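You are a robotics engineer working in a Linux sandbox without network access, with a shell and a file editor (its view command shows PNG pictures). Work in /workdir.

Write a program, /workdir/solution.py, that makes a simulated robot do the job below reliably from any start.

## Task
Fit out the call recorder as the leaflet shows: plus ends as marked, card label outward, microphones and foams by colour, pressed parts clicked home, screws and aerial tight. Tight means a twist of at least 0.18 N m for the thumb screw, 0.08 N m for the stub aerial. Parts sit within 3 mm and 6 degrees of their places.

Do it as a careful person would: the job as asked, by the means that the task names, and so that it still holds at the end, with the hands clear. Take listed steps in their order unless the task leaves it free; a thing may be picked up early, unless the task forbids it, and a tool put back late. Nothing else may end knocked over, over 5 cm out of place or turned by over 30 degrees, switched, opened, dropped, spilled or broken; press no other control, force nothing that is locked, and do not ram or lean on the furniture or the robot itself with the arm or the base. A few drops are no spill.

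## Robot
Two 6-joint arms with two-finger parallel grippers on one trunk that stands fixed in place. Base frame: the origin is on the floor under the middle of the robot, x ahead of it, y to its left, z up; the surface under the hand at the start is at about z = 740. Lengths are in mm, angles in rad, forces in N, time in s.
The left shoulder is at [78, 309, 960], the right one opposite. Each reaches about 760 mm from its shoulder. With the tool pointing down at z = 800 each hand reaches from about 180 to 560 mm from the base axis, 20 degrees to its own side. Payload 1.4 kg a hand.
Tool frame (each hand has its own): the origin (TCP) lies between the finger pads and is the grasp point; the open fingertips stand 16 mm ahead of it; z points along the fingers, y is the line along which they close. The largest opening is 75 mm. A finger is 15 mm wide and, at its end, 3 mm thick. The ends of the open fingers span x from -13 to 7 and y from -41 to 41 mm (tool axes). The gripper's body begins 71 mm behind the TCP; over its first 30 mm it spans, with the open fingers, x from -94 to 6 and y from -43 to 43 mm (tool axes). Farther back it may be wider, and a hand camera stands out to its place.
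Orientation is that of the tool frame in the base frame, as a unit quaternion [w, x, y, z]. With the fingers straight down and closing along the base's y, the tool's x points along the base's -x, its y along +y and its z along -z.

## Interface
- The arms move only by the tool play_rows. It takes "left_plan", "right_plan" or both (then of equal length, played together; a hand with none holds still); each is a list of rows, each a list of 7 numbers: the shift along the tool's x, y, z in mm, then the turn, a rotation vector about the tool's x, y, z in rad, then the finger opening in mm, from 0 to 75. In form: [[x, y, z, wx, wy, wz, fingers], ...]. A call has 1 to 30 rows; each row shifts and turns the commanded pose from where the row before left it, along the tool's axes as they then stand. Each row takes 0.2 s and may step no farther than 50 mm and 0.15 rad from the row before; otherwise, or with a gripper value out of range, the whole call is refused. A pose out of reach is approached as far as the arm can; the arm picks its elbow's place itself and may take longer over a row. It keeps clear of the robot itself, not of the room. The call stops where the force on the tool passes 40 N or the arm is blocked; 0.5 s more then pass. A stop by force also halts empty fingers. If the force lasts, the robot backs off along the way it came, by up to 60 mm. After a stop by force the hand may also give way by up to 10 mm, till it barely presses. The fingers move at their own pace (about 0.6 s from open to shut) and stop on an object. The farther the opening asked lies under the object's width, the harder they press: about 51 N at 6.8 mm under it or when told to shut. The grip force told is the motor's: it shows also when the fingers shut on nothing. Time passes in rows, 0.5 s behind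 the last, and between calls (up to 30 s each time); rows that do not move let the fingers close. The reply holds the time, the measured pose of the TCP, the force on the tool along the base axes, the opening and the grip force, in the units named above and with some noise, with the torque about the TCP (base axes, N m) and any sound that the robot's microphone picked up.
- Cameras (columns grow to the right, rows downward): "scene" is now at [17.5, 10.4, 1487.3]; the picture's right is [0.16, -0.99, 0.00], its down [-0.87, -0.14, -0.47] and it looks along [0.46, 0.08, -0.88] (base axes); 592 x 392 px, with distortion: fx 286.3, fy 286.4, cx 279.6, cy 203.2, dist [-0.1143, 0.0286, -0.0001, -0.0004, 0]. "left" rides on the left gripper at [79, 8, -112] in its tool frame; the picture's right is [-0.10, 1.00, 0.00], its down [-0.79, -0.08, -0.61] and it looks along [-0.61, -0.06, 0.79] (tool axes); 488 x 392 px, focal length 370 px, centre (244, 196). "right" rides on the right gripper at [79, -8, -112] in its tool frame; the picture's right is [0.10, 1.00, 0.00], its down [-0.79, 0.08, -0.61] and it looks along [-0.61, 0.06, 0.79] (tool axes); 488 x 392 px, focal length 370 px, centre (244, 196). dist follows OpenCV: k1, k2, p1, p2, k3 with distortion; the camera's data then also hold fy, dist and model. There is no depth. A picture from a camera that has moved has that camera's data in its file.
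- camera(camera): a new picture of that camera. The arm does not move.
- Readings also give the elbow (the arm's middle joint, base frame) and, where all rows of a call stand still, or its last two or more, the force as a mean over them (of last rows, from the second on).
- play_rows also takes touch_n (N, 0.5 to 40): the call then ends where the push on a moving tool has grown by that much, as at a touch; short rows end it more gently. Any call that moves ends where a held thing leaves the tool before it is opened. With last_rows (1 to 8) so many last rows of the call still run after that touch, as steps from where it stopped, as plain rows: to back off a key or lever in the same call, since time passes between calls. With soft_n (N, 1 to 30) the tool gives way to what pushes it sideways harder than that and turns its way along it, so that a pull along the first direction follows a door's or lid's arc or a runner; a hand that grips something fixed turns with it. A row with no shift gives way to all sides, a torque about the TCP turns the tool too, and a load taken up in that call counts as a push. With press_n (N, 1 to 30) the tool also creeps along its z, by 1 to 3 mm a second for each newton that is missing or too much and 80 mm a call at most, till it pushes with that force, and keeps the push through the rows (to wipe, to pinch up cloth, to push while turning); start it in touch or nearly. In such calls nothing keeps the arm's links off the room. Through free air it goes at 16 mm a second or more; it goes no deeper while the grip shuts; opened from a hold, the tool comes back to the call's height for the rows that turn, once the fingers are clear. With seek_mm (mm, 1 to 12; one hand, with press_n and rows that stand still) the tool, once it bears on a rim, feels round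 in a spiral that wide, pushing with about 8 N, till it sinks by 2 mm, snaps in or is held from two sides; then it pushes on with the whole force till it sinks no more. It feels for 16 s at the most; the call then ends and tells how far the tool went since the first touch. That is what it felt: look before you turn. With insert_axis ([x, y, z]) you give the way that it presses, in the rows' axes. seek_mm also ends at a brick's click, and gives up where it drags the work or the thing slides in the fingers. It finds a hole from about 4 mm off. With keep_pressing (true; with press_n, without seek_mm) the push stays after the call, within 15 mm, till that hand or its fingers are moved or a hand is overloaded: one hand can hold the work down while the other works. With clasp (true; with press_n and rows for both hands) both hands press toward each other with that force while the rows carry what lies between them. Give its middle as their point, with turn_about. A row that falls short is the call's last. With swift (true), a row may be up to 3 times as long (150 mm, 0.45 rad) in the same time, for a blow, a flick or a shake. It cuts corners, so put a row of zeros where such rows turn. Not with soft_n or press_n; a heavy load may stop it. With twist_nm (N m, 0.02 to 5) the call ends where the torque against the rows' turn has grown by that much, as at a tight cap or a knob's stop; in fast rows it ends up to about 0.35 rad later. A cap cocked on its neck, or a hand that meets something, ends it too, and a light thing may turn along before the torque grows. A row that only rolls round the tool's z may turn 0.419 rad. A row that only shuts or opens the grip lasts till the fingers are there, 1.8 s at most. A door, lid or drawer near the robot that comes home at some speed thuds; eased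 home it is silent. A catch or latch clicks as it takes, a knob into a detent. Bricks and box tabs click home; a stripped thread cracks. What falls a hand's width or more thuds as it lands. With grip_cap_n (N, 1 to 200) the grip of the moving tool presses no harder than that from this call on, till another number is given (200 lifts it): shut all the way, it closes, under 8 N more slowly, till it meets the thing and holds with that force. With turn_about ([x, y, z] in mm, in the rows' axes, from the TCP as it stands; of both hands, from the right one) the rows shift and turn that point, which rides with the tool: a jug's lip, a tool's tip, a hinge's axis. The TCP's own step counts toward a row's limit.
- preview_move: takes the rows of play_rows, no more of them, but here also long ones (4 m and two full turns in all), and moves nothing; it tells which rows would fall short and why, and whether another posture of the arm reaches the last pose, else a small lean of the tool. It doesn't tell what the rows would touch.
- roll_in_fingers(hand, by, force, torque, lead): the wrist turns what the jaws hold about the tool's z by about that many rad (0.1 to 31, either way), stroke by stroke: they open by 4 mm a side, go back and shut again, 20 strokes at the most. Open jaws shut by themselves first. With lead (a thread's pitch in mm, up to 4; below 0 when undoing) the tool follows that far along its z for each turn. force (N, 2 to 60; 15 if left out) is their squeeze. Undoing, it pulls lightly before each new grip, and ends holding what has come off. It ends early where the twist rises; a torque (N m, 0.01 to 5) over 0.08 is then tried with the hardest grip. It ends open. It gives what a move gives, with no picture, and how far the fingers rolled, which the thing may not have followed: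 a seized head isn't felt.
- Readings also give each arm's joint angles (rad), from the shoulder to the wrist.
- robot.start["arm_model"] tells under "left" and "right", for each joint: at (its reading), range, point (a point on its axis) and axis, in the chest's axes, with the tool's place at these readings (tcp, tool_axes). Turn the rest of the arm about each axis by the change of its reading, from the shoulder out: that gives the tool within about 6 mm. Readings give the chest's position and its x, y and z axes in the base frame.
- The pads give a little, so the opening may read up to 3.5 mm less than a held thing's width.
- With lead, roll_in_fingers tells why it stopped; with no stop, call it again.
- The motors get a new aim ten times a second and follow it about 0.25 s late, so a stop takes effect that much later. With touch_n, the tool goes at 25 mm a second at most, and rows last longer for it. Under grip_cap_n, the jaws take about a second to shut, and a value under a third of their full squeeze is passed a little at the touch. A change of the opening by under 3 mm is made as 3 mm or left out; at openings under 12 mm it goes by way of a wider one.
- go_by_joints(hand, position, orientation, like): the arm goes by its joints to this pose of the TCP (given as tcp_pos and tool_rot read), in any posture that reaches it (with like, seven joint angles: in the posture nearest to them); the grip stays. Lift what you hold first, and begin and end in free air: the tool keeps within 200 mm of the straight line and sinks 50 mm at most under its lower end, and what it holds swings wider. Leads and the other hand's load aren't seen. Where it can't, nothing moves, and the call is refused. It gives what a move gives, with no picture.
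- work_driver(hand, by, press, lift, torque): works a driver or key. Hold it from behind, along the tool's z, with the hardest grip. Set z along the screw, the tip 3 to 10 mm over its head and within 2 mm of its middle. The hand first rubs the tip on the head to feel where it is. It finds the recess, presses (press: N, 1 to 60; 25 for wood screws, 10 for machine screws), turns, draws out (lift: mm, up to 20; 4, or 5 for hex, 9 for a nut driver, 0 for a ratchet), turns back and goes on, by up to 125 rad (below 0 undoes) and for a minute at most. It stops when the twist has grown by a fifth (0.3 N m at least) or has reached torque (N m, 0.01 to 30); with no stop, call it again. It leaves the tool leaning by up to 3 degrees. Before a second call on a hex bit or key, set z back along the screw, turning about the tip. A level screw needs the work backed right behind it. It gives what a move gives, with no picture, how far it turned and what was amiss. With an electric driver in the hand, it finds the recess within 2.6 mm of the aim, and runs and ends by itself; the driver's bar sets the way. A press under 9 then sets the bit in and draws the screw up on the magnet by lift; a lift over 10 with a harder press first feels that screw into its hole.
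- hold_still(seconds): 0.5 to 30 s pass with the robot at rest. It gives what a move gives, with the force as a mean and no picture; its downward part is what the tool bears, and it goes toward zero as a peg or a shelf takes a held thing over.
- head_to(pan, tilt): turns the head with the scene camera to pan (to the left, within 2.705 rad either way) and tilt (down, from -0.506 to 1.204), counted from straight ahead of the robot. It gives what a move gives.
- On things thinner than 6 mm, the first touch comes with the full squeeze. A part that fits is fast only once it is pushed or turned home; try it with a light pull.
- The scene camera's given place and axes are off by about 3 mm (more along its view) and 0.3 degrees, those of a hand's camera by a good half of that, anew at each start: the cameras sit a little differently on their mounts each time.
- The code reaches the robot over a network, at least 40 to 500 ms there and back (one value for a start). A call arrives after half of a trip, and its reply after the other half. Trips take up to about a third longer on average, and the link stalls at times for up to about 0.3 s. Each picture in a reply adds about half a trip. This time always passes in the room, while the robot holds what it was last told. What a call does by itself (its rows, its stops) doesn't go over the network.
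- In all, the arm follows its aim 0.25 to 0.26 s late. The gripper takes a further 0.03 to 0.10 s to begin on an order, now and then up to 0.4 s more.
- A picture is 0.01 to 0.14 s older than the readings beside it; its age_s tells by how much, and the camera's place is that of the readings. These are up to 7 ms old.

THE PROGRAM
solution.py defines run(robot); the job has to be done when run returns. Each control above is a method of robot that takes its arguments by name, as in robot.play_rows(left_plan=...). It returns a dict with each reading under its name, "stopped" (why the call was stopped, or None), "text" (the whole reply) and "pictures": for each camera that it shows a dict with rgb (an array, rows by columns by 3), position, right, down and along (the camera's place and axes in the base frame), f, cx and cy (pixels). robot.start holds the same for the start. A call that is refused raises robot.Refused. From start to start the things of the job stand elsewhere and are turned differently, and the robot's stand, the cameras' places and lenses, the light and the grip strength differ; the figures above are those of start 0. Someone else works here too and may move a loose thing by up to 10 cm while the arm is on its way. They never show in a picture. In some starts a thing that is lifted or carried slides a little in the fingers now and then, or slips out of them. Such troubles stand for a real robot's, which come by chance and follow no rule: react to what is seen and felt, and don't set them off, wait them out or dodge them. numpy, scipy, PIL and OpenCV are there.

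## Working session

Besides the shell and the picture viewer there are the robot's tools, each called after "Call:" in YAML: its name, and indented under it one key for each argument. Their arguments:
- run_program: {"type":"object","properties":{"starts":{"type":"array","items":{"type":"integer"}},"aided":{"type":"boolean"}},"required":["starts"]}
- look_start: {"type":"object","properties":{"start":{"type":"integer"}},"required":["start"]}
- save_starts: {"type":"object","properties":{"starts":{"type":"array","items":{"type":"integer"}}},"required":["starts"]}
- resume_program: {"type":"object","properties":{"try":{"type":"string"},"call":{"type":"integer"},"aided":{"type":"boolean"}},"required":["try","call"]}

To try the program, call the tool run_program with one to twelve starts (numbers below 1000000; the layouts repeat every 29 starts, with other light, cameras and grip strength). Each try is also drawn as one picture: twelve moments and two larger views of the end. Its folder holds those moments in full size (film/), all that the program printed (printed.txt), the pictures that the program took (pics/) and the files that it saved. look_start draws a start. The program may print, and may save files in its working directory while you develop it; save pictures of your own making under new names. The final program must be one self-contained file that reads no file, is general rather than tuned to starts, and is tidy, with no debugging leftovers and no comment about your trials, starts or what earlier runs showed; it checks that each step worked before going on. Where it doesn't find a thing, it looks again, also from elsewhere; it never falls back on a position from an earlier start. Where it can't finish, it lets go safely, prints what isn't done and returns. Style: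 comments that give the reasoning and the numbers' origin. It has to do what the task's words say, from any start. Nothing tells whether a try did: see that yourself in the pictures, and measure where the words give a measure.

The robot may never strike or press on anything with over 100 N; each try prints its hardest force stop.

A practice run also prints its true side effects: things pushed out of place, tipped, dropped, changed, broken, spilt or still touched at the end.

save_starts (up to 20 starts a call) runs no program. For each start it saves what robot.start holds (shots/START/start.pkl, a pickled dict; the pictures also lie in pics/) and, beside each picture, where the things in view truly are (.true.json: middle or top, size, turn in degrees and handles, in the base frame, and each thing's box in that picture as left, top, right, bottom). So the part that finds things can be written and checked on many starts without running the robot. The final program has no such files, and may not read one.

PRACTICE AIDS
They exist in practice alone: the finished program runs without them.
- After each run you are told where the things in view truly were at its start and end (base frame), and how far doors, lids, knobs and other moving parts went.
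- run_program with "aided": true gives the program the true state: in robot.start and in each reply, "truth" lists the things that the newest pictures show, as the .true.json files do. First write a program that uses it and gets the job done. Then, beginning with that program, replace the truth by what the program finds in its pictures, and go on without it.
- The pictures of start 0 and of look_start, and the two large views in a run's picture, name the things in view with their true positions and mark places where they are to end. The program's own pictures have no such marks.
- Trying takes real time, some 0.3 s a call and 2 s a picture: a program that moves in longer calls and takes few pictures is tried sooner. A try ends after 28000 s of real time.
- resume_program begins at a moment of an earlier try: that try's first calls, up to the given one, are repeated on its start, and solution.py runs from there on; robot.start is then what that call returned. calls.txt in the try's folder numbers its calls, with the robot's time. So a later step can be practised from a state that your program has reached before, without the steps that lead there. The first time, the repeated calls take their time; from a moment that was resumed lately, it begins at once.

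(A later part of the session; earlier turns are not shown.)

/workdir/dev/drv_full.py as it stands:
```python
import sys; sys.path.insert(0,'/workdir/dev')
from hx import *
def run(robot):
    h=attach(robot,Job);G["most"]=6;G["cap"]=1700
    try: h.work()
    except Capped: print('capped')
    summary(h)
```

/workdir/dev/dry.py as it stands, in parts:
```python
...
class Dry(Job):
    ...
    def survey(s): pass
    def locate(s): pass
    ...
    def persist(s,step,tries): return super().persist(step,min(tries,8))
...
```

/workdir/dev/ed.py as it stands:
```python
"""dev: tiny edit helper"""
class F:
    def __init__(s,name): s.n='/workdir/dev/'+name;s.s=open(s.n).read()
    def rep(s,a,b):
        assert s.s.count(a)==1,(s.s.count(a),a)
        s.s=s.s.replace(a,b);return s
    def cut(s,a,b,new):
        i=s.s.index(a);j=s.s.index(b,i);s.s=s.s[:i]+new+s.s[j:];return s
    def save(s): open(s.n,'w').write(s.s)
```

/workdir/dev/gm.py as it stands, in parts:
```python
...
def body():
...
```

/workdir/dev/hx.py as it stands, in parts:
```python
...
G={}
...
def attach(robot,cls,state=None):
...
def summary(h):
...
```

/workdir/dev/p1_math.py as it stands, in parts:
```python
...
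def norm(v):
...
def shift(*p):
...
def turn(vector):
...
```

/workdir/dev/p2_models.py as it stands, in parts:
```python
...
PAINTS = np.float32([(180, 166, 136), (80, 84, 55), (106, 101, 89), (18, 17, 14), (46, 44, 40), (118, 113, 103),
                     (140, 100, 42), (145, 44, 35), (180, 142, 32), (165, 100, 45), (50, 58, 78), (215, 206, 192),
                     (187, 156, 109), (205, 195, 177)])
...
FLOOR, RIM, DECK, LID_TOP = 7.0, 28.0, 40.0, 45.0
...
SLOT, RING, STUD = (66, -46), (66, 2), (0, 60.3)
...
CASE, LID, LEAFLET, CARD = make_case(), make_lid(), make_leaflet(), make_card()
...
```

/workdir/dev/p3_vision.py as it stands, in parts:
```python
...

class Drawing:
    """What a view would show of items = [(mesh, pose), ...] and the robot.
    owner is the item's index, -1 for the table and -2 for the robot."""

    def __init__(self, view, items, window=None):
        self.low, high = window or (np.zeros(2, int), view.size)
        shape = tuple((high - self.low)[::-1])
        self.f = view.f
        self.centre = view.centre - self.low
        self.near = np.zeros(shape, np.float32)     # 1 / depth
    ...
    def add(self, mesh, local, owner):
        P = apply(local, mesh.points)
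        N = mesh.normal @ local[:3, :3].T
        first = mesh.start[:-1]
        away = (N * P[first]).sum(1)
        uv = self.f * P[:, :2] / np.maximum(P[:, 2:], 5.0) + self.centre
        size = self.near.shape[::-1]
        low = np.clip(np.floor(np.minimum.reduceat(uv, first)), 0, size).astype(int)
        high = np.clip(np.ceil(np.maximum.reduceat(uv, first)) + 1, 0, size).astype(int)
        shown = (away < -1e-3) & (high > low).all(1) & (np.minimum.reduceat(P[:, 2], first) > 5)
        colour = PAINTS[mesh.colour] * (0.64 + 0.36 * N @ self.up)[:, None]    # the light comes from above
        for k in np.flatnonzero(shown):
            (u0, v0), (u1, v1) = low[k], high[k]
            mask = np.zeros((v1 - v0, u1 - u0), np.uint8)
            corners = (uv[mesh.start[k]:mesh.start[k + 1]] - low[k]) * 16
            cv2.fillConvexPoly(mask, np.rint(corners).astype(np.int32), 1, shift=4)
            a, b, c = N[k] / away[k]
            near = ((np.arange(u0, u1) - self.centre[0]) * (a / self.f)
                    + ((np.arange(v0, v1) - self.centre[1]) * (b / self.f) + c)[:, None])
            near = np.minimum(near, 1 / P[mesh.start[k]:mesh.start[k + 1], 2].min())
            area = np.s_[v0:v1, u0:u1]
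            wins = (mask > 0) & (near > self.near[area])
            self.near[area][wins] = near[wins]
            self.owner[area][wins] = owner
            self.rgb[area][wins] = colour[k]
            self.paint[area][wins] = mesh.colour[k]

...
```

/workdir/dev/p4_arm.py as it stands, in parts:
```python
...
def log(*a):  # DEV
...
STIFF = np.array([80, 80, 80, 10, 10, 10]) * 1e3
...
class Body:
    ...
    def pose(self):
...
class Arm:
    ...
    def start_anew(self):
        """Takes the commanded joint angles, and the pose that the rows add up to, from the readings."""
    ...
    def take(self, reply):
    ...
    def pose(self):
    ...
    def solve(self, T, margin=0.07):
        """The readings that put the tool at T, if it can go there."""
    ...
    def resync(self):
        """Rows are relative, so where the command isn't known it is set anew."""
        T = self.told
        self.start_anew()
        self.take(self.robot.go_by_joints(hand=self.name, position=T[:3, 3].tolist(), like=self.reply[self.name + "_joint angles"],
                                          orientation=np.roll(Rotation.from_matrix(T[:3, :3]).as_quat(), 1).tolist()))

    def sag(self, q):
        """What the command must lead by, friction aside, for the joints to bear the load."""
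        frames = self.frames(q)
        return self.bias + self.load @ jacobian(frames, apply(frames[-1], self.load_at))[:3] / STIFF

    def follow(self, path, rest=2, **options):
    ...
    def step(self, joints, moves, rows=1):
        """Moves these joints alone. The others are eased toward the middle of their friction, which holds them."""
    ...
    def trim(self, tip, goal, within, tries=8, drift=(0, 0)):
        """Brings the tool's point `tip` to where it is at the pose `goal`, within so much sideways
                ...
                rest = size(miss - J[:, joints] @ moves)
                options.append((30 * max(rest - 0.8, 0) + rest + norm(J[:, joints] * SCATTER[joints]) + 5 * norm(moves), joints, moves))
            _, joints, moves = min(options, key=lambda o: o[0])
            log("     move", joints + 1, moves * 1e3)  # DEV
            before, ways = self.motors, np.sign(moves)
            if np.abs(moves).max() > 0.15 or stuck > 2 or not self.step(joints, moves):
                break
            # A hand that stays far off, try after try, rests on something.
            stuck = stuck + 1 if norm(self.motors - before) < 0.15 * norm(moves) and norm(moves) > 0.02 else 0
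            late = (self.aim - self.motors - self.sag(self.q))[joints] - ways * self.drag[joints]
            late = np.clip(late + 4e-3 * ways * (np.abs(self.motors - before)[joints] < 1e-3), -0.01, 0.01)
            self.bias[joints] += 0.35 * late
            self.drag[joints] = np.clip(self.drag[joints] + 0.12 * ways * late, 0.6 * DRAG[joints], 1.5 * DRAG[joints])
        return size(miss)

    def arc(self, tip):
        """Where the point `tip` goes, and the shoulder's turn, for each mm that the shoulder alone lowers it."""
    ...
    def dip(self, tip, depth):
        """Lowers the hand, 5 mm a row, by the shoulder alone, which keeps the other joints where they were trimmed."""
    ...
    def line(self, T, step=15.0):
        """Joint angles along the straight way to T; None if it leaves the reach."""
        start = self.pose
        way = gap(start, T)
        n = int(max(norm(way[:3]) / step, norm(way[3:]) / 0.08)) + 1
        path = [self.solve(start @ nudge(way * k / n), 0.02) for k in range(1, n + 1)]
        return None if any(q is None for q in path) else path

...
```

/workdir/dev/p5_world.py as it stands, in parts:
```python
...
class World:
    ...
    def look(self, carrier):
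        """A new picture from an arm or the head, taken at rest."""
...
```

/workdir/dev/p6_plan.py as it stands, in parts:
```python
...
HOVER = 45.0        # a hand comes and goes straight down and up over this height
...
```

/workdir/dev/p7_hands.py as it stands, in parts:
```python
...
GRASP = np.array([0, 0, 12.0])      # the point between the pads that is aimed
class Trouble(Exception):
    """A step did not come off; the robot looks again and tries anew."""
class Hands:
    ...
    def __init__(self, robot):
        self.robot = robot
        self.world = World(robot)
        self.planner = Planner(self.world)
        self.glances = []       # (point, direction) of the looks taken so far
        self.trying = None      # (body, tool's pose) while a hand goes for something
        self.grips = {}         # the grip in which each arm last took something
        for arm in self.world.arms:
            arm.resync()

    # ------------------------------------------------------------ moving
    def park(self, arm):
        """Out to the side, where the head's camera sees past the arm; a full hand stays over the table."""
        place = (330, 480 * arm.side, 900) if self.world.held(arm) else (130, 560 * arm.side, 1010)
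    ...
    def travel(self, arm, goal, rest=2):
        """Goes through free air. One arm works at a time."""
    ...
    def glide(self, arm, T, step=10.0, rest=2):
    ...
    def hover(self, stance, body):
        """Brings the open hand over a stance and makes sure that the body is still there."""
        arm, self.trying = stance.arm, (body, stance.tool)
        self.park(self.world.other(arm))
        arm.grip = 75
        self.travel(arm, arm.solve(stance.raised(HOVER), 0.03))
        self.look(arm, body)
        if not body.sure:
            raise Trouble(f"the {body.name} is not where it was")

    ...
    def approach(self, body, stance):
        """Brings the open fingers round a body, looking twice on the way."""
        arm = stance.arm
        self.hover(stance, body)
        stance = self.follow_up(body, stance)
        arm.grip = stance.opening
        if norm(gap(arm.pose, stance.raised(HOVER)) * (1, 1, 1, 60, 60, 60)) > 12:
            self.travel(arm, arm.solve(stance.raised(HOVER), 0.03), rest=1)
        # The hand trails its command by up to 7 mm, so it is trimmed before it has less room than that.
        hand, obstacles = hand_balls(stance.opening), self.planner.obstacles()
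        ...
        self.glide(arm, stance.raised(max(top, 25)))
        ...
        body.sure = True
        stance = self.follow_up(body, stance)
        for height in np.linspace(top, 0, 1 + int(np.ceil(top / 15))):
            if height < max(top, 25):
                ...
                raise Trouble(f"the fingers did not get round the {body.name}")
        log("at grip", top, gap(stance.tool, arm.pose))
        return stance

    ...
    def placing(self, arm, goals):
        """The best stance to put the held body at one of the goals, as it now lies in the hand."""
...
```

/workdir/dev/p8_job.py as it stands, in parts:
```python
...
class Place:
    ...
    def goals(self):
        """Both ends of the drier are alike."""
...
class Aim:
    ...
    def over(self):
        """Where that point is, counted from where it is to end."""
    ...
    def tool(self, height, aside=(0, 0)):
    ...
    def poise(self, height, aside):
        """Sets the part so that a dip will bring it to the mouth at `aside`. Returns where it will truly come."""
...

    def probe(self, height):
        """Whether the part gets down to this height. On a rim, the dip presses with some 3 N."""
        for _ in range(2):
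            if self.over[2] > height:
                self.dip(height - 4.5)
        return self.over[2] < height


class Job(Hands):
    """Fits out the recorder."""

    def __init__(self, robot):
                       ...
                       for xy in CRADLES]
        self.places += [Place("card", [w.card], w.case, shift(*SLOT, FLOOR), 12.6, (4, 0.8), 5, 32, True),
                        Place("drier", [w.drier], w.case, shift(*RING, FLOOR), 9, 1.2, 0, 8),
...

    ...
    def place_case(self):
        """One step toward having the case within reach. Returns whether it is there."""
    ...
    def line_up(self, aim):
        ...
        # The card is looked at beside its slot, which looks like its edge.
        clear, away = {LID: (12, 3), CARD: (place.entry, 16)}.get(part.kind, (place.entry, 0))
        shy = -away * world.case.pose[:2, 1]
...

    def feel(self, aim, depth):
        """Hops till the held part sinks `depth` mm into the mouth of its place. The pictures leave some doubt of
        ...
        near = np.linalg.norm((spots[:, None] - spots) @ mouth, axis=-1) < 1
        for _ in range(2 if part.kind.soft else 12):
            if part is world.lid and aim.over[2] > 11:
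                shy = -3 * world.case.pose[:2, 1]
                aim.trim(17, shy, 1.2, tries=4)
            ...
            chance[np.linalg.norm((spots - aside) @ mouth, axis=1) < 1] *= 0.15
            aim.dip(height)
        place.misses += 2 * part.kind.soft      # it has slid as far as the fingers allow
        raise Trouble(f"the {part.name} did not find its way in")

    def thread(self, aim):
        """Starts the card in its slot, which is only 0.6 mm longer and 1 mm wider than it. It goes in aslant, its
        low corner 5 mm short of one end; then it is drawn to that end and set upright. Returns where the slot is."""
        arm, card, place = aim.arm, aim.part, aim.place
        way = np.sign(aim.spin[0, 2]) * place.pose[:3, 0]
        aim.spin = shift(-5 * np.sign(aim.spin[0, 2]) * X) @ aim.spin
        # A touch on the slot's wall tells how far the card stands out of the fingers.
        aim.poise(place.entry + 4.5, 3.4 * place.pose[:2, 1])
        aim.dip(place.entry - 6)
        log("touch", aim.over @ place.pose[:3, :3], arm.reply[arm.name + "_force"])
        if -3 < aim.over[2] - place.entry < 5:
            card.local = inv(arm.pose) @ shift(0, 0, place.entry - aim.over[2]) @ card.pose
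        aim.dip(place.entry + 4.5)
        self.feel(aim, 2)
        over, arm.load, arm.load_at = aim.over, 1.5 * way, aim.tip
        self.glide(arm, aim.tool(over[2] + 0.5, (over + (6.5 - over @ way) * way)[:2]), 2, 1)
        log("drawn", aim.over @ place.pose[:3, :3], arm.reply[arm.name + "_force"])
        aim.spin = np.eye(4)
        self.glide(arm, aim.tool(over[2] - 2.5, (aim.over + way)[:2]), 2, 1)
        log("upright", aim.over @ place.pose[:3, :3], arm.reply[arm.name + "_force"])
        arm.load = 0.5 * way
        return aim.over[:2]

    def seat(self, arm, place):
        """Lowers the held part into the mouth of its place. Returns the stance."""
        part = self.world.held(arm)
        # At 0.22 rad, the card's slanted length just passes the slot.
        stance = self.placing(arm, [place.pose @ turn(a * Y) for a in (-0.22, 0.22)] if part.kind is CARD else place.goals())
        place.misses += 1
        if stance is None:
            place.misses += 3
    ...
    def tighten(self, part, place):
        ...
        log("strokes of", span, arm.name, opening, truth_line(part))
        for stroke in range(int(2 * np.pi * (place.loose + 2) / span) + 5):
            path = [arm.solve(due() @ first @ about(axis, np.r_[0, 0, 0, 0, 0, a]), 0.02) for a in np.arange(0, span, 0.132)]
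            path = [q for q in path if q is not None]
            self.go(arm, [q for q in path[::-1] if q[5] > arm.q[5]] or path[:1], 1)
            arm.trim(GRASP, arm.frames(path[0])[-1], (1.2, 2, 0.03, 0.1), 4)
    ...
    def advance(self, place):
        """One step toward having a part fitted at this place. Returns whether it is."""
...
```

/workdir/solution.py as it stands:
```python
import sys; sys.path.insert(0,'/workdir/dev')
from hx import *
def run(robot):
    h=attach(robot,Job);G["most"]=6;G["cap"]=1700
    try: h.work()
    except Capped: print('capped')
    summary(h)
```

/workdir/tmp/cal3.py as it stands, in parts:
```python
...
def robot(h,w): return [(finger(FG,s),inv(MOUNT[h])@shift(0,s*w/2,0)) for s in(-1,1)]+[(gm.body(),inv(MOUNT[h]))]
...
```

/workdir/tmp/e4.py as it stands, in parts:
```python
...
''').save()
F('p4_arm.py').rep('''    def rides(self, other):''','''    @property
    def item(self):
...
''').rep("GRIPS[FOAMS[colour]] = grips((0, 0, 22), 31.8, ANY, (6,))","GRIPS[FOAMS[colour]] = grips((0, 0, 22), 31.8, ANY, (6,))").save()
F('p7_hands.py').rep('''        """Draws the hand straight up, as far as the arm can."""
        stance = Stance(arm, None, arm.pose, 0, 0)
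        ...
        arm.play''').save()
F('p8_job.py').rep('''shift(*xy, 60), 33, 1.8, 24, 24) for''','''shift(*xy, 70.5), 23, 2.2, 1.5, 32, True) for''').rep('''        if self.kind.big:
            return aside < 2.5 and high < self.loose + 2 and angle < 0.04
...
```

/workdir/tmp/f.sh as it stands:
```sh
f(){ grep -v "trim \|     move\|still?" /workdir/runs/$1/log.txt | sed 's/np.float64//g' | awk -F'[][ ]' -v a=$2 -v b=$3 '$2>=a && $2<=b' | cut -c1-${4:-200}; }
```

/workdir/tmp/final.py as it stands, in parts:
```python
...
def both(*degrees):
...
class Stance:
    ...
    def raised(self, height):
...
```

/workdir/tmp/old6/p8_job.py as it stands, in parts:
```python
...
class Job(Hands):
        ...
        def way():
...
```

```bash
cd /workdir && . tmp/f.sh; f 025_start66 318 395 170; f 025_start66 480 495 170; grep -h "hop\|in hand\|=====" runs/02[0-5]_start*/log.txt | sed 's/np.float64//g' | awk '/=====/{on=($4=="lid")} on' | cut -c1-140 | sed 's/  */ /g' | tail -50
```

```text
[318 540] look left [('lid', (0.64), (0.55))] ov/0318.jpg
[322 544] look left [('lid', (0.65), (0.62))] ov/0322.jpg
[333 558] at grip 28 [-1.01  0.11 -0.74 -0.    0.    0.01]
[334 559] shut 69.5 59.5
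[335 562] lifted [-4.62  0.8   2.32 -0.   -0.02  0.  ]
[338 568] look left [('lid', (0.55), (0.73))] ov/0338.jpg
[340 572] down [-12.87   0.62   2.74  -0.    -0.05  -0.01] [-3.4, 2.2, 8.3]
[347 580] look left [('lid', (0.53), (0.47))] ov/0347.jpg
[347 580] advance lid
[347 580] ===== lid lid left 2.7 [ 0.04  0.   -1.  ] [382.0, 242.0, 760.0] yaw -90.0 tilt 0
[352 588] look left [('lid', (0.41), (0.67))] ov/0352.jpg
[355 590] look left [('lid', (0.47), (0.55))] ov/0355.jpg
[360 598] at grip 14 [-0.03 -0.98  0.91 -0.    0.   -0.  ]
[361 598] shut 13.5 58.8
[362 601] lifted [ 0.78 -3.82 -2.55  0.01  0.   -0.  ]
[362 601] advance lid
[366 610] look left [('case', (0.8), (0.08)), ('lid', (0.62), (0.48))] ov/0366.jpg
[370 615] look left [('case', (0.77), (0.11)), ('lid', (0.67), (0.46))] ov/0370.jpg
[370 615] in hand [-0.75 -0.42  1.55 -0.01 -0.    0.  ] case:[-10.5  -2.    1.7] lid:[-10.4  -2.4   1.3]
[383 632] hop [3.56 2.27] -> [1.8  1.4  9.85] [-0.4, 2.0, 7.3] [1.09 1.12]
[394 646] hop [2.77 1.97] -> [1.48 1.33 9.45] [-0.4, 2.4, 8.2] [1.09 1.12]
[480 753] hop [-1.2  -0.77] -> [-0.78 -0.54  2.75] [-1.2, 1.1, -0.1] [1.09 1.12]
[481 754] glided [-0.94 -0.14 -0.57] [1.4, -3.9, 4.3]
[482 756] bear 6.0 [-0.23  0.31 -0.34] [4.6, -6.7, 11.5] None None
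[483 758] bear 12.0 [-0.76  0.29 -1.36] [5.1, -6.0, 18.4] None None
[490 766] look left [('case', (0.71), (0.56)), ('lid', (0.65), (0.68))] ov/0490.jpg
[490 766] check lid True False 1 True [0.78 0.06 0.  ] [345.0, -22.0, 782.0] yaw 91.0 tilt 0 [324.0, -23.0, 764.0] yaw 91.0 tilt 0
[490 766] advance thumb screw
[490 766] ===== thumb screw screw 1 right 5.1 [ 0.28 -0.35 -0.89] [405.0, -246.0, 753.0] yaw -52.0 tilt 90
[494 781] look right [('screw 1', (0.73), (1.0))] ov/0494.jpg
[348 569] in hand [-2.25 -0. 0.43 0. -0.01 0. ] case:[ 5.3 -2.8 0.4] lid:[ 5.9 -2.7 0.1]
[355 579] hop [-0.21 -0.11] -> [-0.15 0.66 2.52] [-0.2, -0.7, 3.3] [1.1 1.15]
[714 1025] ===== lid lid left 2.7 [-0.01 -0. -1. ] [367.0, 199.0, 760.0] yaw 90.0 tilt 0
[736 1063] in hand [-0.4 0.26 -0.29 0.01 0.01 0. ] case:[-9. 2.3 2. ] lid:[-9.1 0.7 2.2]
[745 1075] hop [0.01 0.18] -> [-0.52 1.11 1.23] [-2.4, 1.9, 1.3] [1.09 1.12]
[654 960] ===== lid lid left 2.8 [ 0.18 -0.18 -0.97] [564.0, 78.0, 760.0] yaw 135.0 tilt 0
[687 1005] ===== lid lid left 2.8 [ 0.26 -0. -0.96] [563.0, 77.0, 760.0] yaw 180.0 tilt 0
[720 1048] ===== lid lid left 2.7 [ 0.19 0.18 -0.97] [565.0, 112.0, 760.0] yaw -136.0 tilt 0
[749 1092] ===== lid lid left 2.9 [ 0. -0.25 -0.97] [565.0, 119.0, 760.0] yaw 90.0 tilt 0
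[781 1139] ===== lid lid left 4.2 [ 0.19 0.18 -0.97] [563.0, 153.0, 760.0] yaw -135.0 tilt 0
[800 1166] in hand [ 0.2 0.11 -1.58 0. -0. 0.01] case:[-5.6 2.4 1.1] lid:[-5.8 1.2 1.1]
[808 1177] hop [-0.18 0.2 ] -> [-0.36 -0.01 1.9 ] [-0.5, -0.5, 1.9] [1.09 1.13]
[677 1259] ===== lid lid left 2.7 [ 0.26 -0. -0.97] [525.0, 36.0, 760.0] yaw 0.0 tilt 0
[704 1309] in hand [ 0.58 -0.17 -0.22 -0.01 0.01 -0. ] case:[-1.8 1.4 0.3] lid:[-2.1 -0. 0.1]
[717 1330] hop [-0.77 1. ] -> [ 0.83 -0.37 1.73] [-3.1, 2.0, 1.1] [1.09 1.15]
[1039 1542] ===== lid lid left 2.9 [ 0. -0.26 -0.97] [528.0, 75.0, 760.0] yaw 89.0 tilt 0
[1058 1575] in hand [-1.25 0.02 -0.41 0. -0. -0. ] case:[-4.4 1.4 1.3] lid:[-4.6 0.8 0.9]
[1067 1588] hop [-0.24 0.31] -> [-0.02 0.12 0.68] [-2.1, 1.8, 1.4] [1.18 1.11]
[327 535] ===== lid lid left 2.5 [ 0. -0.26 -0.97] [369.0, 280.0, 760.0] yaw 90.0 tilt 0
[345 563] in hand [-0.85 0.13 -0.75 0. -0. 0.01] case:[1.9 0.9 0.3] lid:[ 1.3 -0.5 0.1]
[358 580] hop [-1.17 0.75] -> [-0.8 0.9 3.63] [0.6, 0.1, 2.6] [1.09 1.22]
[368 592] hop [ 0.51 -0.27] -> [0.09 0.25 3.11] [-0.5, 0.4, 0.8] [1.09 1.22]
[372 597] hop [-0.49 -1.24] -> [-0.78 -0.65 1.35] [-2.0, 2.5, 1.5] [1.09 1.22]
[480 769] ===== lid lid left 2.4 [-0.01 -0. -1. ] [406.0, 396.0, 760.0] yaw -90.0 tilt 0
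[501 801] in hand [ 0.16 -0.14 0.83 -0. 0.01 -0. ] case:[-5.4 -0.8 0.4] lid:[-5.2 -1.2 0.6]
[509 812] hop [ 0.1 -0.14] -> [-0.74 0.54 1.05] [-0.8, 1.4, 0.7] [1.09 1.15]
[388 716] ===== lid lid left 2.6 [ 0. -0.26 -0.97] [487.0, 75.0, 760.0] yaw 90.0 tilt 0
[409 748] in hand [-0.99 -0.07 0.32 -0. 0. -0.01] case:[-3.4 2.1 0.7] lid:[-4.5 2.4 0.9]
[417 761] hop [ 0.18 -0.01] -> [0.21 0.11 2.57] [-1.9, 1.9, 1.3] [1.08 1.12]
[690 1087] ===== lid lid right 2.6 [-0. 0.23 -0.97] [367.0, -277.0, 760.0] yaw 91.0 tilt 0
[710 1118] in hand [ 1.13 0.01 -9.46 0. -0.01 -0. ] case:[ 4.4 -6.5 1.3] lid:[ 3.5 -5.7 1.8]
[725 1137] hop [-0.62 0.23] -> [-0.8 0.62 3.84] [-0.6, -0.6, 0.5] [1.13 1.2 ]
[730 1144] hop [ 0.68 -0. ] -> [-0.18 0.67 1.69] [-1.0, -2.4, -0.3] [1.13 1.2 ]
[756 1185] in hand [-0.27 -0.14 0.68 -0. 0. -0. ] screw 1:[ 2.5 -6.7 1.8]
[347 580] ===== lid lid left 2.7 [ 0.04 0. -1. ] [382.0, 242.0, 760.0] yaw -90.0 tilt 0
[370 615] in hand [-0.75 -0.42 1.55 -0.01 -0. 0. ] case:[-10.5 -2. 1.7] lid:[-10.4 -2.4 1.3]
[383 632] hop [3.56 2.27] -> [1.8 1.4 9.85] [-0.4, 2.0, 7.3] [1.09 1.12]
[394 646] hop [2.77 1.97] -> [1.48 1.33 9.45] [-0.4, 2.4, 8.2] [1.09 1.12]
[405 660] hop [2.21 1.76] -> [1.14 1.11 8.99] [-0.1, 3.9, 10.1] [1.09 1.12]
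[416 674] hop [1.69 1.36] -> [0.38 0.9 9.01] [-0.3, 2.8, 9.9] [1.09 1.12]
[427 688] hop [0.94 1.17] -> [-0.24 0.61 8.99] [-1.3, 2.8, 10.3] [1.09 1.12]
[438 701] hop [0.82 0.2 ] -> [-0.5 -0.36 9. ] [-1.5, 3.0, 11.1] [1.09 1.12]
[444 709] hop [-21.35 -15.53] -> [-23.09 -16.59 4.25] [-1.7, -0.4, 5.3] [1.09 1.12]
[453 720] hop [-18.86 -13.79] -> [-23.4 -17.16 4.71] [-2.0, 0.6, 4.4] [1.09 1.12]
[459 727] hop [-14.68 -10.4 ] -> [-18.93 -13.99 2.39] [-1.8, 1.0, 3.3] [1.09 1.12]
[470 740] in hand [ 0.6 0.16 1.92 0. -0.04 0. ] case:[-10.5 -2.2 1.6] lid:[-10.1 -2.8 1.3]
[480 753] hop [-1.2 -0.77] -> [-0.78 -0.54 2.75] [-1.2, 1.1, -0.1] [1.09 1.12]
[460 705] ===== lid lid left 2.7 [-0.01 -0. -1. ] [355.0, 201.0, 760.0] yaw 90.0 tilt 0
[485 747] in hand [-0.81 0.17 -0.98 0. -0.01 0. ] case:[ 1.9 -1.1 2.1] lid:[ 3.1 -0. 2. ]
[492 757] hop [-0.23 -0.32] -> [-1.1 -0.43 1.15] [-2.0, 0.5, -0.5] [1.09 1.13]
```

```bash
cd /workdir && cat > tmp/e1.py <<'EOF'
import sys; sys.path.insert(0,'/workdir/dev')
from ed import F
f=F('p3_vision.py')
f.rep('''class Drawing:
    """What a view''','''def ahead(corners, depth):
    """The part of a polygon that lies at least this far ahead of the camera."""
    kept = []
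    for a, b in zip(corners, np.roll(corners, -1, 0)):
        if a[2] >= depth:
            kept.append(a)
        if (a[2] >= depth) != (b[2] >= depth):
            kept.append(a + (b - a) * (depth - a[2]) / (b[2] - a[2]))
    return np.array(kept)


class Drawing:
    """What a view''')
f.cut('''        shown = (away < -1e-3) & (high > low)''','''            a, b, c = N[k] / away[k]''','''        nearest, farthest = np.minimum.reduceat(P[:, 2], first), np.maximum.reduceat(P[:, 2], first)
        cut = (nearest < 5) & (owner >= 0)      # large things may reach behind the camera
        low[cut], high[cut] = 0, size
        shown = (away < -1e-3) & (high > low).all(1) & (np.where(cut, farthest, nearest) > 5)
        colour = PAINTS[mesh.colour] * (0.64 + 0.36 * N @ self.up)[:, None]    # the light comes from above
        for k in np.flatnonzero(shown):
            (u0, v0), (u1, v1) = low[k], high[k]
            corners = uv[mesh.start[k]:mesh.start[k + 1]]
            if cut[k]:
                corners = ahead(P[mesh.start[k]:mesh.start[k + 1]], 5)
                corners = self.f * corners[:, :2] / corners[:, 2:] + self.centre
            mask = np.zeros((v1 - v0, u1 - u0), np.uint8)
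            cv2.fillConvexPoly(mask, np.rint((corners - low[k]) * 16).astype(np.int32), 1, shift=4)
''')
f.rep("near = np.minimum(near, 1 / P[mesh.start[k]:mesh.start[k + 1], 2].min())","near = np.minimum(near, 1 / max(nearest[k], 5))")
f.save()

f=F('p4_arm.py')
f.cut('''        T = self.told
        self.start_anew()''','''    def sag(''','''        T = self.told
        try:
            reply = self.robot.go_by_joints(hand=self.name, position=T[:3, 3].tolist(), like=self.reply[self.name + "_joint angles"],
                                            orientation=np.roll(Rotation.from_matrix(T[:3, :3]).as_quat(), 1).tolist())
        except self.robot.Refused:
            return      # too near to the trunk or the other arm; the next time will do
        self.start_anew()
        self.take(reply)

''')
f.rep("and norm(moves) > 0.02 else 0","and norm(moves) > 0.012 else 0")
f.rep("self.bias[joints] += 0.35 * late","self.bias[joints] = np.clip(self.bias[joints] + 0.35 * late, -0.035, 0.035)      # more than that is a touch")
f.rep("norm(way[3:]) / 0.08)) + 1","norm(way[3:]) / min(step / 70, 0.08))) + 1")
f.save()

f=F('p7_hands.py')
f.rep('''        arm.grip = 75
        self.travel(arm, arm.solve(stance.raised(HOVER), 0.03))
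        self.look(arm, body)
        if not body.sure:''','''        arm.resync()
        arm.grip = 75
        self.travel(arm, arm.solve(stance.raised(HOVER), 0.03))
        self.look(arm, body)
        if not body.sure:''')
f.cut('''        for height in np.linspace(top, 0, 1''','''        log("at grip", top''','''        if top < 25:
            arm.trim(GRASP, stance.raised(25), (3.5, 6, 0.06, 0.06), 3)
        for height in np.linspace(top, 0, 1 + int(np.ceil(top / 15))):
            if height < max(top, 25):
                self.glide(arm, stance.raised(max(height, 1)), 4)
            miss = arm.trim(GRASP, stance.raised(height), (1.8, 3, 0.04, 0.04) if height else (1.5, 1.5, 0.04, 0.04))
            # Once the fingers are down on both sides, the pads will make up for a miss across them.
            off = gap(stance.tool @ shift(GRASP), arm.pose @ shift(GRASP))
            if miss > 2.5 and (height or norm(off[:3] / (4, 7, 3.5)) > 1 or norm(off[3:]) > 0.12):
                log("at grip", height, gap(stance.tool, arm.pose))
                raise Trouble(f"the fingers did not get round the {body.name}")
''')
f.save()

f=F('p8_job.py')
f.cut('''    def probe(self, height):''','''class Job''','''    def probe(self, height):
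        """Whether the part gets down to this height. It goes in dips that press with some 5 N where they meet a rim."""
        lead, stalls = 5 / (STIFF[1] * self.arm.arc(self.tip)[1] ** 2), 0
        while self.over[2] > height and stalls < 2:
            before = self.over[2]
            self.dip(max(min(before, max(self.place.entry, before - 4.5)) - lead, height - 4.5))
            stalls += before - self.over[2] < 1.5
        return self.over[2] < height


''')
f.rep('''shift(*SLOT, FLOOR), 12.6, (4, 0.8)''','''shift(*SLOT, FLOOR), 11, (4, 0.8)''')
f.rep("CARD: (place.entry, 16)}","CARD: (place.entry + 3, 16)}")
f.rep('''        for _ in range(2 if part.kind.soft else 12):
            if part is world.lid and aim.over[2] > 11:
                shy''','''        rest = np.inf       # the height at which the last hop ended
        for _ in range(2 if part.kind.soft else 12):
            if part is world.lid and rest > place.entry + 2:
                # It is over the deck, or has come to rest on it.
                aim.dip(17)
                shy''')
f.rep('''            aim.dip(height)
        place.misses += 2''','''            rest = aim.over[2]
            if part is not world.lid:
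                height = np.clip(rest + 4, height, place.entry + 9)
            aim.dip(height)
        place.misses += 2''')
f.cut('''    def thread(self, aim):''','''    def seat(''','''    def thread(self, aim):
        """Starts the card in its slot, which is only 0.6 mm longer and 1 mm wider than it. It goes in aslant, its low
        corner 4 mm short of one end; then it is drawn to that end, sunk, and set upright. Returns where the slot is."""
        arm, card, place = aim.arm, aim.part, aim.place
        lean, side = abs(aim.spin[0, 2]), np.sign(aim.spin[0, 2])
        way, aim.lead = side * place.pose[:3, 0], 12 * side * X
        aim.spin = shift(8 * side * X) @ aim.spin @ shift(-aim.lead)
        # A touch on the slot's wall tells how far the card stands out of the fingers.
        aim.poise(place.entry + 8, 3.4 * place.pose[:2, 1])
        aim.probe(place.entry - 7)
        log("touch", aim.over @ place.pose[:3, :3], arm.reply[arm.name + "_force"])
        if abs(aim.over[2] - place.entry) < 6:
            card.local = inv(arm.pose) @ shift(0, 0, place.entry - aim.over[2]) @ card.pose
        aim.dip(place.entry + 4.5)
        self.feel(aim, 8.5 * lean)
        arm.load_at = aim.tip
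        for pull in (1.5, 2.5, 3.5):
            arm.load = pull * way
            arm.step([], np.zeros(0))
            sunk = aim.probe(place.entry - 4.5)
            log("drawn", aim.over @ place.pose[:3, :3], arm.reply[arm.name + "_force"])
            if sunk:
                break
        aim.spin, arm.load = np.eye(4), way - 3 * Z
        self.glide(arm, aim.tool(aim.over[2], aim.over[:2]), 2, 1)
        aim.lead, arm.load = place.lead, 0.5 * way
        log("upright", aim.over @ place.pose[:3, :3], arm.reply[arm.name + "_force"])
        return aim.over[:2]

''')
f.cut('''        # At 0.22 rad, the card's''','''        place.misses += 1
        if stance''','''        # At 0.14 rad, the card's low corner sinks 3 mm before the other one meets the rim.
        choices = [[place.pose @ turn(a * Y) for a in both(lean)] for lean in (0.14, 0.09)] if part.kind is CARD else [place.goals()]
        stance = next(filter(None, (self.placing(arm, goals) for goals in choices)), None)
''')
f.rep('''            path = [q for q in path if q is not None]
''','''            path = [q for q in path if q is not None][:9 if stiff else None]       # slipping pads creep off the head
''')
f.rep("int(2 * np.pi * (place.loose + 2) / span) + 5)","int(2 * np.pi * (place.loose + 2) / span) + 8)")
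f.save()
EOF
python tmp/e1.py && cd dev && python -c "import p8_job" && cat p5_world.py
```

```text
from p4_arm import *

# ------------------------------------------------------------------- world
HEAD_TILT = 1.03        # with it the head's camera sees the table from edge to edge
RESTING = np.array([1, 1, 0.02, 0.001, 0.001, 0.012])       # scatter of a thing on a level top, for each mm sideways
TUMBLE = np.array([0, 0, 3, 0.15, 0.15, 0.1])               # and what is added where it may be caught aslant


class World:
    """What the robot believes of the room, and how it looks at it."""

    def __init__(self, robot):
        self.robot, self.belief = robot, Belief()
        self.arms = [Arm(robot, self.belief, name) for name in ("left", "right")]
        self.head = Body(self.belief, "head")
        self.told_head = camera_pose(robot.start["pictures"]["scene"])
        self.head.put(self.told_head, np.repeat([3.5, 0.005], 3))
        self.table = self.spots = None      # two opposite corners, and points all over it
        self.gains = {}
        self.things = []
        # They are looked for in this order: large and plain things first.
        self.case, self.lid = self.add("case", CASE), self.add("lid", LID)
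        self.board, self.block = self.add("board", BOARD), self.add("block", BLOCK)
        self.leaflet = self.add("leaflet", LEAFLET)
        self.foams = {c: self.add(c + " foam", kind) for c, kind in FOAMS.items()}
        self.microphones = {c: self.add(c + " microphone", kind) for c, kind in MICROPHONES.items()}
        self.cells = [self.add(f"cell {k + 1}", CELL) for k in range(4)]
        self.aerial = self.add("aerial", AERIAL)
        self.screws = [self.add(f"screw {k + 1}", SCREW) for k in range(2)]
        self.card, self.drier = self.add("card", CARD), self.add("drier", DRIER)
        for arm in self.arms:
            self.measure_mount(arm, robot.start["pictures"][arm.name])

    def add(self, name, kind):
        self.things.append(Body(self.belief, name, kind))
        return self.things[-1]

    def known(self, but=()):
        return [b for b in self.things if b.known and b not in but]

    def items(self, but=()):
        return [b.item for b in self.known(but)]

    def other(self, arm):
        return self.arms[arm is self.arms[0]]

    def held(self, arm):
        return next((b for b in self.things if b.parent is arm), None)

    def inside(self, points):
        """How far points lie inside the table's edge."""
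        return np.minimum(points[..., :2] - self.table[0], self.table[1] - points[..., :2]).min(-1)

    def ground(self, points, but=()):
        """The height of the top that lies under each point."""
        points = np.atleast_2d(points)
        z = np.full(len(points), TABLE)
        for b in self.known(but):
            for pose, half, _ in b.kind.solids if b.kind.big and b is not self.leaflet else ():
                if half[0] > 100 and half[1] > 15:
                    T = b.pose @ pose
                    over = (np.abs(apply(inv(T), points)[:, :2]) < half[:2]).all(1)
                    z[over] = np.maximum(z[over], T[2, 3] + half[2])
        return z

    # ---------------------------------------------------------- pictures
    def measure_mount(self, arm, picture):
        """Finds the camera's place on the hand from the fingers' outlines. It
        differs from the mean by about 1 mm, 2 mm along the view, and 2 mrad."""
        rgb = picture["rgb"].astype(np.float32)
        rgb *= PAINTS[MAT] / np.percentile(rgb.reshape(-1, 3), 70, axis=0).astype(np.float32)
        view = View(rgb, picture["f"], (picture["cx"] - 0.5, picture["cy"] - 0.5), MOUNT[arm.name])
        items = hand_meshes(arm.side, arm.width)
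        prior, x = np.diag(np.array([1, 1, 2.2, 0.0025, 0.0025, 0.0025]) ** -2.0), np.zeros(6)
        for reach, blur in ((12, 6), (8, 3), (6, 2), (4, 1.4), (3, 1), (3, 0.8)):
            view.pose, H, g = MOUNT[arm.name] @ nudge(x), prior.copy(), prior @ x
            for k in (0, 1):
                outline, local = Outline(view, items, k, most=300), inv(view.pose) @ items[k][1]
                outline.search(reach)
                now = outline.offsets(local)
                miss, weight = outline.match(now, blur)
                weight *= (np.linalg.norm(outline.step, axis=1) > 50) / (1 + blur ** 2)
                J = np.array([(outline.offsets(inv(nudge(d)) @ local) - now) / d.sum() for d in STEPS]).T
                H, g = H + J.T @ (J * weight[:, None]), g + J.T @ (weight * miss)
            x -= np.linalg.solve(H, g)
        arm.mount = MOUNT[arm.name] @ nudge(x)

    def look(self, carrier):
        """A new picture from an arm or the head, taken at rest."""
        if carrier is self.head:
            return self.view(carrier, self.robot.camera(camera="scene")["pictures"]["scene"])
        for _ in range(3):      # the joints creep on for about a second
            before, picture = carrier.told, self.robot.camera(camera=carrier.name)["pictures"][carrier.name]
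            carrier.take(self.robot.hold_still(seconds=0.5))
            log("still?", gap(before, carrier.told) * (1, 1, 1, 1e3, 1e3, 1e3))  # DEV
            if norm(gap(before, carrier.told)[:3]) < 0.5:
                break
        return self.view(carrier, picture)

    def view(self, carrier, picture):
        rgb, f = picture["rgb"].astype(np.float32), picture["f"]
        centre = np.array([picture["cx"], picture["cy"]]) - 0.5
        blind = np.zeros(rgb.shape[:2], np.uint8)
        if picture.get("dist") is not None:
            K = np.array([[f, 0, centre[0]], [0, picture["fy"], centre[1]], [0, 0, 1]])
            centre = centre + 30        # room for the corners, which the lens draws in
            maps = cv2.initUndistortRectifyMap(K, np.array(picture["dist"], float), None, np.array(
                [[f, 0, centre[0]], [0, f, centre[1]], [0, 0, 1]]), (rgb.shape[1] + 60, rgb.shape[0] + 60), cv2.CV_32FC1)
            rgb = np.maximum(cv2.remap(rgb, *maps, cv2.INTER_CUBIC, borderMode=cv2.BORDER_REPLICATE), 0)
            blind = cv2.remap(blind, *maps, cv2.INTER_NEAREST, borderValue=1)
        if carrier is self.head:
            told = camera_pose(picture)
            self.head.local, self.told_head = self.head.local @ inv(self.told_head) @ told, told
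        view = View(rgb, f, centre, None)
        view.carrier, view.blind = carrier, blind
        self.aim_view(view)
        for arm in self.arms:
            if arm is carrier:
                view.robot = [(mesh, inv(arm.mount) @ pose) for mesh, pose in hand_meshes(arm.side, arm.width)]
            else:
                balls = moved(inv(view.pose), arm.balls(arm.q, hand_balls(arm.width)))
                for ball in balls[balls[:, 2] > 40]:
                    u, v = np.clip(view.pixels(ball[:3]), -9999, 9999).astype(int)
                    cv2.circle(blind, (int(u), int(v)), int((1.25 * ball[3] + 8) * f / ball[2]) + 1, 1, -1)
        self.balance(view)
        return view

    def aim_view(self, view):
        view.pose = self.head.pose if view.carrier is self.head else view.carrier.pose @ view.carrier.mount

    def balance(self, view):
        """Scales the colours so that the bare table looks like MAT, and marks where the table is."""
        h, w = view.blind.shape
        spots = view.at_height(np.stack(np.meshgrid(np.arange(w), np.arange(h)), -1), TABLE)[..., :2]
        if self.table is None:
            bare = (np.abs(spots - (500, 0)) < (230, 520)).all(-1)      # within the arms' reach there is table
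        else:
            bare = view.table = self.inside(spots) > 12
        bare = bare & (view.blind == 0) & (Drawing(view, self.items()).owner == -1)
        if bare.sum() > 8000 or view.carrier not in self.gains:
            values = view.raw[bare if bare.sum() > 500 else view.blind == 0]
            level = values.sum(1)
            low, high = np.percentile(level, (40, 85))          # shadows and strays are left out
            self.gains[view.carrier] = PAINTS[MAT] / np.median(values[(level >= low) & (level <= high)], 0)
        view.develop(self.gains[view.carrier])
        if self.table is None:
            like = (misfit(cv2.blur(view.rgb, (3, 3)), MAT) < 0.8) & (view.blind == 0)
            like &= (np.abs(spots - (550, 0)) < (420, 720)).all(-1)
            like = cv2.morphologyEx(like.astype(np.uint8), cv2.MORPH_OPEN, np.ones((7, 7), np.uint8))
            _, labels, stats, _ = cv2.connectedComponentsWithStats(like)
            self.table = np.percentile(spots[labels == 1 + stats[1:, 4].argmax()], (0.1, 99.9), axis=0)
            self.table[1, 0] = 970      # glare can whiten the far part, which is out of reach anyway
            spots = np.mgrid[150:850:50, -700:701:50, TABLE:TABLE + 1].reshape(3, -1).T
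            self.spots = spots[self.inside(spots) > 10]
            self.spots[:, 2] += 15
            self.balance(view)

    # ----------------------------------------------------------- measuring
    def doubt(self, view, body):
        """How the filter's errors move a body against a camera, and the covariance
        of that motion with what one look may be off by: some tenths of a pixel
        in an outline mislead most along the line of sight."""
        centre = body.centre
        A = body.motion(centre) - view.carrier.motion(centre)
        ray = centre - view.pose[:3, 3]
        pixel_size = norm(ray) / view.f
        noise = np.diag(np.repeat([0.3 * pixel_size, (0.35 if body.kind.big else 0.7) * pixel_size / body.kind.size], 3) ** 2)
        noise[:3, :3] += np.outer(ray, ray) * ((0.6 if body.kind.big else 0.7) * pixel_size / body.kind.size) ** 2
        return A, A @ self.belief.cov @ A.T + noise

    def sight(self, view, body, moved_by=0.0, enough=0.42, guesses=()):
        """Measures a body in a view. If it may have slid, by `moved_by` mm, it may also have tilted, lie end for end
        or be at one of the poses `guesses`. Returns the share of its outline that was found, or 0 if that wasn't enough."""
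        self.aim_view(view)
        group = [body] + [b for b in self.known() if b.rides(body)]
        others, cov, slid = self.items(group), self.belief.cov, self.freedom(body) * moved_by
        # Each account is a pose, its further scatter, and how much better it has to fit than the first.
        twins = [body.pose @ body.kind.twin] if moved_by and body.kind.twin is not None and abs(body.pose[2, 2]) < 0.9 else []
        if moved_by and body.kind is SCREW and body.parent is None:
            twins = self.rests(view, body)
        accounts = [(body.pose, 0 * slid, 0.0)]
        if moved_by:
            accounts += [(T, slid, 0.06) for T in [*twins, *guesses, body.pose]]
            accounts += [(T, slid + TUMBLE, 0.1) for T in [body.pose, *guesses[:1]] if not body.kind.turns]
        enough *= 0.7 if body.kind.soft else 1      # a foam's edges are faint, and a grip shifts them
        best = -np.inf, 0.0, cov, body.local, None
        for k, (pose, spread, handicap) in enumerate(accounts):
            self.belief.cov, body.local = cov.copy(), inv(body.base) @ pose
            self.belief.loosen(body.slot, spread)
            A, S = self.doubt(view, body)
            found = fit(view, [b.item for b in group], others, body.centre, S)
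            if found and found[1] >= enough:
                x, support, H, count = found
                # Even a wrong outline finds some edges by chance; a long one that fits tells the more.
                merit = support - 0.004 * x @ np.linalg.solve(S, x)
                evidence = count * (merit - handicap - 0.7 * enough)
                if evidence > best[0]:
                    best = evidence, merit, self.belief.cov, body.local, (A, S, x, np.linalg.inv(np.linalg.inv(S) + H))
            if best[1] > 0.68 and k >= len(twins):
                break
        _, merit, self.belief.cov, body.local, measured = best
        if measured:
            self.belief.update(*measured)
            self.aim_view(view)
        return max(merit, 0.01) if measured else 0.0

    def rests(self, view, screw):
        """A screw's head looks much the same from all sides and its steel shaft hardly shows, so
        every way of resting is tried about the head. Returns the three that fit a view best."""
        head, others, found = apply(screw.pose, SCREW_HEAD), self.items([screw]), []
        uv, ground = view.project(head), self.ground(head, [screw])[0]
        for tilt, height in SCREW.rests[:3 if ground < TABLE + 25 else 4]:      # the last is in a hole
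            for yaw in np.arange(16) * np.pi / 8 if 0 < tilt < 3 else [0]:
                T = turn(yaw * Z) @ turn(tilt * Y) @ shift(-SCREW_HEAD)
                z = ground + height - apply(T, SCREW.middle)[2]
                outline = Outline(view, [(SCREW.mesh, shift(view.at_height(uv, z)) @ T)] + others, 0, 8)
                for score, d in outline.slide(12, 1) if outline.count >= 12 else ():
                    found.append((np.sqrt(outline.count) * (score - 0.2), shift(view.at_height(uv + d, z)) @ T))
        return [T for _, T in sorted(found, key=lambda f: -f[0])[:3]]

    def shares(self, view):
        """How much of each known thing a view should show, 0 to 1; nothing of small things far off."""
        self.aim_view(view)
        things, owner, out = self.known(), Drawing(view, self.items()).owner, {}
        for body in things:
            local = apply(inv(view.pose) @ body.pose, body.kind.dots[0])
            uv = view.pixels(local)
            own = [k for k, b in enumerate(things) if b is body or b.rides(body)]
            out[body] = np.mean(((uv > 2) & (uv < view.size - 3)).all(1) & (local[:, 2] < (700 if body.kind.big else 480))
                                & (local[:, 2] > 40) & np.isin(pixel(owner, uv), own) & (pixel(view.blind, uv) == 0))
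        return out

    def review(self, view):
        """Measures all that a hand's view should show, and searches it for what is missing."""
        shares = self.shares(view)
        for body in self.known([self.leaflet]):
            if shares[body] > (0.25 if body.kind.big else 0.55) and not (body.fitted and not body.kind.big):
                if self.sight(view, body, 3 if body.sure else 6):
                    body.sure = True
                elif shares[body] > (0.6 if body.kind.big else 0.7) and not (body.fitted or isinstance(body.parent, Arm)):
                    if not body.sure:
                        self.lose(body)
                    body.sure = False
        for body, rivals in self.search(view, [b for b in self.things if not b.known and not b.kind.big]).items():
            if self.shares(view)[body] > 0.55:
                body.known = body.sure = bool(self.sight(view, body, 3, guesses=rivals))
        local = apply(inv(view.pose), self.spots)
        uv, drawing = view.pixels(local), Drawing(view, self.items())
        seen = (((uv > 25) & (uv < view.size - 25)).all(1) & (local[:, 2] > 0) & (local[:, 2] < 480)
                & (pixel(drawing.near, uv) * (local[:, 2] - 25) < 1) & (pixel(view.blind, uv) == 0))
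        for body in self.things:
            body.unseen = (body.unseen | body.sure) & (~seen | body.known)

    def lose(self, body):
        """A thing isn't where it was thought to be; it may be anywhere."""
        log("lost", body.name)
        body.local, body.parent = body.pose, None
        body.known = body.sure = False

    def freedom(self, body):
        """How a body may shift and turn, in its parent's axes, for each mm that it slides."""
        if isinstance(body.parent, Arm):        # flat pads hold it in their plane, where it slides mostly downward
            x, _, z = np.maximum(np.abs(body.base[2, :3]), 0.4)
            return np.array([x, 0, z, 0, 0.005, 0] if body is self.card else [x, 0.05, z, 0.003, 0.03, 0.01])
        if body is self.leaflet:
            return np.array([2, 2, 0.5, 0.001, 0.004, 0.01])        # its stand isn't known exactly
        if body.kind.big:
            return RESTING * (1, 1, 1, 0.1, 0.1, 0.6)
        return np.array([1, 1, 0.15, 0.01, 0.01, 0.035])

    # ----------------------------------------------------------- searching
    def candidates(self, clues, body):
        """The likeliest ways for a body to rest in a view: [(score, mean, pose), ...]."""
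        view, kind = clues.view, body.kind
        maps = clues.maps(kind)
        radius = kind.size * view.f / max(view.pose[2, 3] - TABLE, 60) * 0.85
        heat = cv2.GaussianBlur(np.maximum(maps[0].max(0), 0), (0, 0), 0.3 * radius)
        v, u = np.nonzero((heat >= cv2.dilate(heat, np.ones((5, 5), np.uint8))) & (heat > 0.04))
        seeds = np.c_[u, v][np.argsort(-heat[v, u])]
        seeds = seeds[:5 if kind.big else 16]
        spread = square(9) * 0.65 * radius
        uv, seed = (seeds[:, None] + spread).reshape(-1, 2), np.repeat(np.arange(len(seeds)), len(spread))
        levels = [TABLE] if kind.big else np.unique(np.r_[TABLE, self.ground(view.at_height(uv, TABLE + 25), [body]).round(1)])
        found = {}
        for r, (tilt, height) in enumerate(kind.rests if len(uv) else ()):
            centres = np.vstack([view.at_height(uv, z + height) for z in levels])
            z = centres[:, 2] - height
            fits = kind.big | (np.abs(self.ground(centres, [body]) - z) < 0.2)
            if height < kind.length / 2 - 1 and not tilt:
                fits &= z > TABLE + 25          # sunk into a hole, which only the block and the case have
            centres, owner = centres[fits], np.tile(seed, len(levels))[fits]
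            if body is self.leaflet:
                yaws = [0.0]                    # it faces the robot
            else:
                yaws = np.arange(0, 2 * np.pi / max(kind.turns, 1), np.pi / 8) if tilt or kind.turns else [0.0]
            for yaw in yaws if len(centres) else ():
                total = clues.weigh(kind, maps, turn(yaw * Z) @ turn(tilt * Y), centres, 2)[0]
                for s in np.unique(owner):
                    k = np.where(owner == s, total, -np.inf).argmax()
                    key = (s, r, len(yaws) > 1 and int(yaw / np.pi * 2 + 0.01))
                    if key not in found or total[k] > found[key][0]:
                        found[key] = total[k], centres[k], yaw, tilt
        out = []
        for _, centre, yaw, tilt in sorted(found.values(), key=lambda f: -f[0])[:8]:
            for step in (1, 0.6, 0.35, 0.2, 0.1):
                centres = centre + np.c_[square(5) * kind.size * 0.2 * step, np.zeros(25)]
                tries = [(clues.weigh(kind, maps, turn(a * Z) @ turn(tilt * Y), centres), a)
                         for a in (yaw + step * np.array([0, -0.25, 0.25]) if tilt or kind.turns else [yaw])]
                (total, mean, _), yaw = max(tries, key=lambda t: t[0][0].max())
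                centre = centres[total.argmax()]
            # Where it is a close call, a thing that can stand is taken to stand.
            out.append((total.max() * (1 if tilt else 1.1), mean[total.argmax()], shift(centre) @ turn(yaw * Z) @ turn(tilt * Y) @ shift(-kind.middle)))
        return sorted(out, key=lambda c: -c[0])

    def search(self, view, bodies):
        """Looks for unknown bodies anywhere in a view. Parts resemble each other, so whichever explains
        most takes its place first. Returns those found, each with other ways in which it may rest there."""
        if not bodies:
            return {}
        self.aim_view(view)
        clues, found = Clues(view, self.items(), 1 if view.carrier is self.head else 4), {}
        queue = [[np.inf, None, b] for b in bodies]
        while queue:
            # Large things come first and in their order, as the others lie on and behind them.
            _, poses, body = queue[0] if queue[0][2].kind.big else max(queue, key=lambda e: e[0])
            if poses is None:
                scores, means, poses = zip(*(self.candidates(clues, body) or [(0, 0, None)]))
                for e in queue:
                    if e[2].kind is body.kind:
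                        e[:2] = scores[0], poses
                if means[0] < (0.5 if body.kind.big else 0.12):
                    queue = [e for e in queue if e[2].kind is not body.kind]
                continue
            queue = [[score, None, b] for score, _, b in queue if b is not body]
            self.anchor(view, body, poses[0])
            if body.kind.big:
                self.sight(view, body, enough=0.25)
            if body is self.lid:
                self.read_lid(view)
            clues.explain(self.items(), view.window(body.kind.mesh, body.pose, 6))
            found[body] = [T for T in poses if norm(apply(T, body.kind.middle) - body.centre) < body.kind.size
                           and T[:3, 2] @ body.pose[:3, 2] < 0.97][:4]
        return found

    def read_lid(self, view):
        """Only its lettering tells the lid's sides apart. The bold line is on its -y side."""
        ink = []
        for y in (-34, 34):
            strip = apply(inv(view.pose) @ self.lid.pose, np.c_[square(40) * (70, 16) + (0, y), np.full(1600, 23)])
            grey = pixel(view.rgb.sum(-1), view.pixels(strip))
            ink.append(np.maximum(grey - np.median(grey), 0).mean())
        log("ink", ink)  # DEV
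        if ink[1] > ink[0]:
            self.lid.local = self.lid.local @ turn(np.pi * Z)

    def anchor(self, view, body, pose):
        """Puts a body where a view shows it; sideways it shares that camera's errors."""
        body.put(pose, np.zeros(6))
        A = view.carrier.motion(body.centre) * np.array([1, 1, 0, 0, 0, 1])[:, None]
        cov = self.belief.cov
        cov[body.slot] = A @ cov
        cov[:, body.slot] = cov @ A.T
        self.belief.loosen(body.slot, self.freedom(body) * (2 + 0.005 * norm(body.centre - view.pose[:3, 3])))
```

```bash
cd /workdir && cat > dev/drv_part.py <<'EOF'
import sys; sys.path.insert(0,'/workdir/dev')
from hx import *
def run(robot):
    h=attach(robot,Job);G["most"]=5;G["cap"]=600
    try:
        h.survey(); h.persist(lambda: h.locate() or h.place_case(), 12)
        for place in h.places[4:7]:
            if not h.persist(lambda: h.advance(place), 12): break
    except Capped: print('capped')
    summary(h)
EOF
cp dev/drv_part.py solution.py; sed -i 's/G\["most"\]=6/G["most"]=12/' dev/drv_full.py
```

```text
(no output)
```

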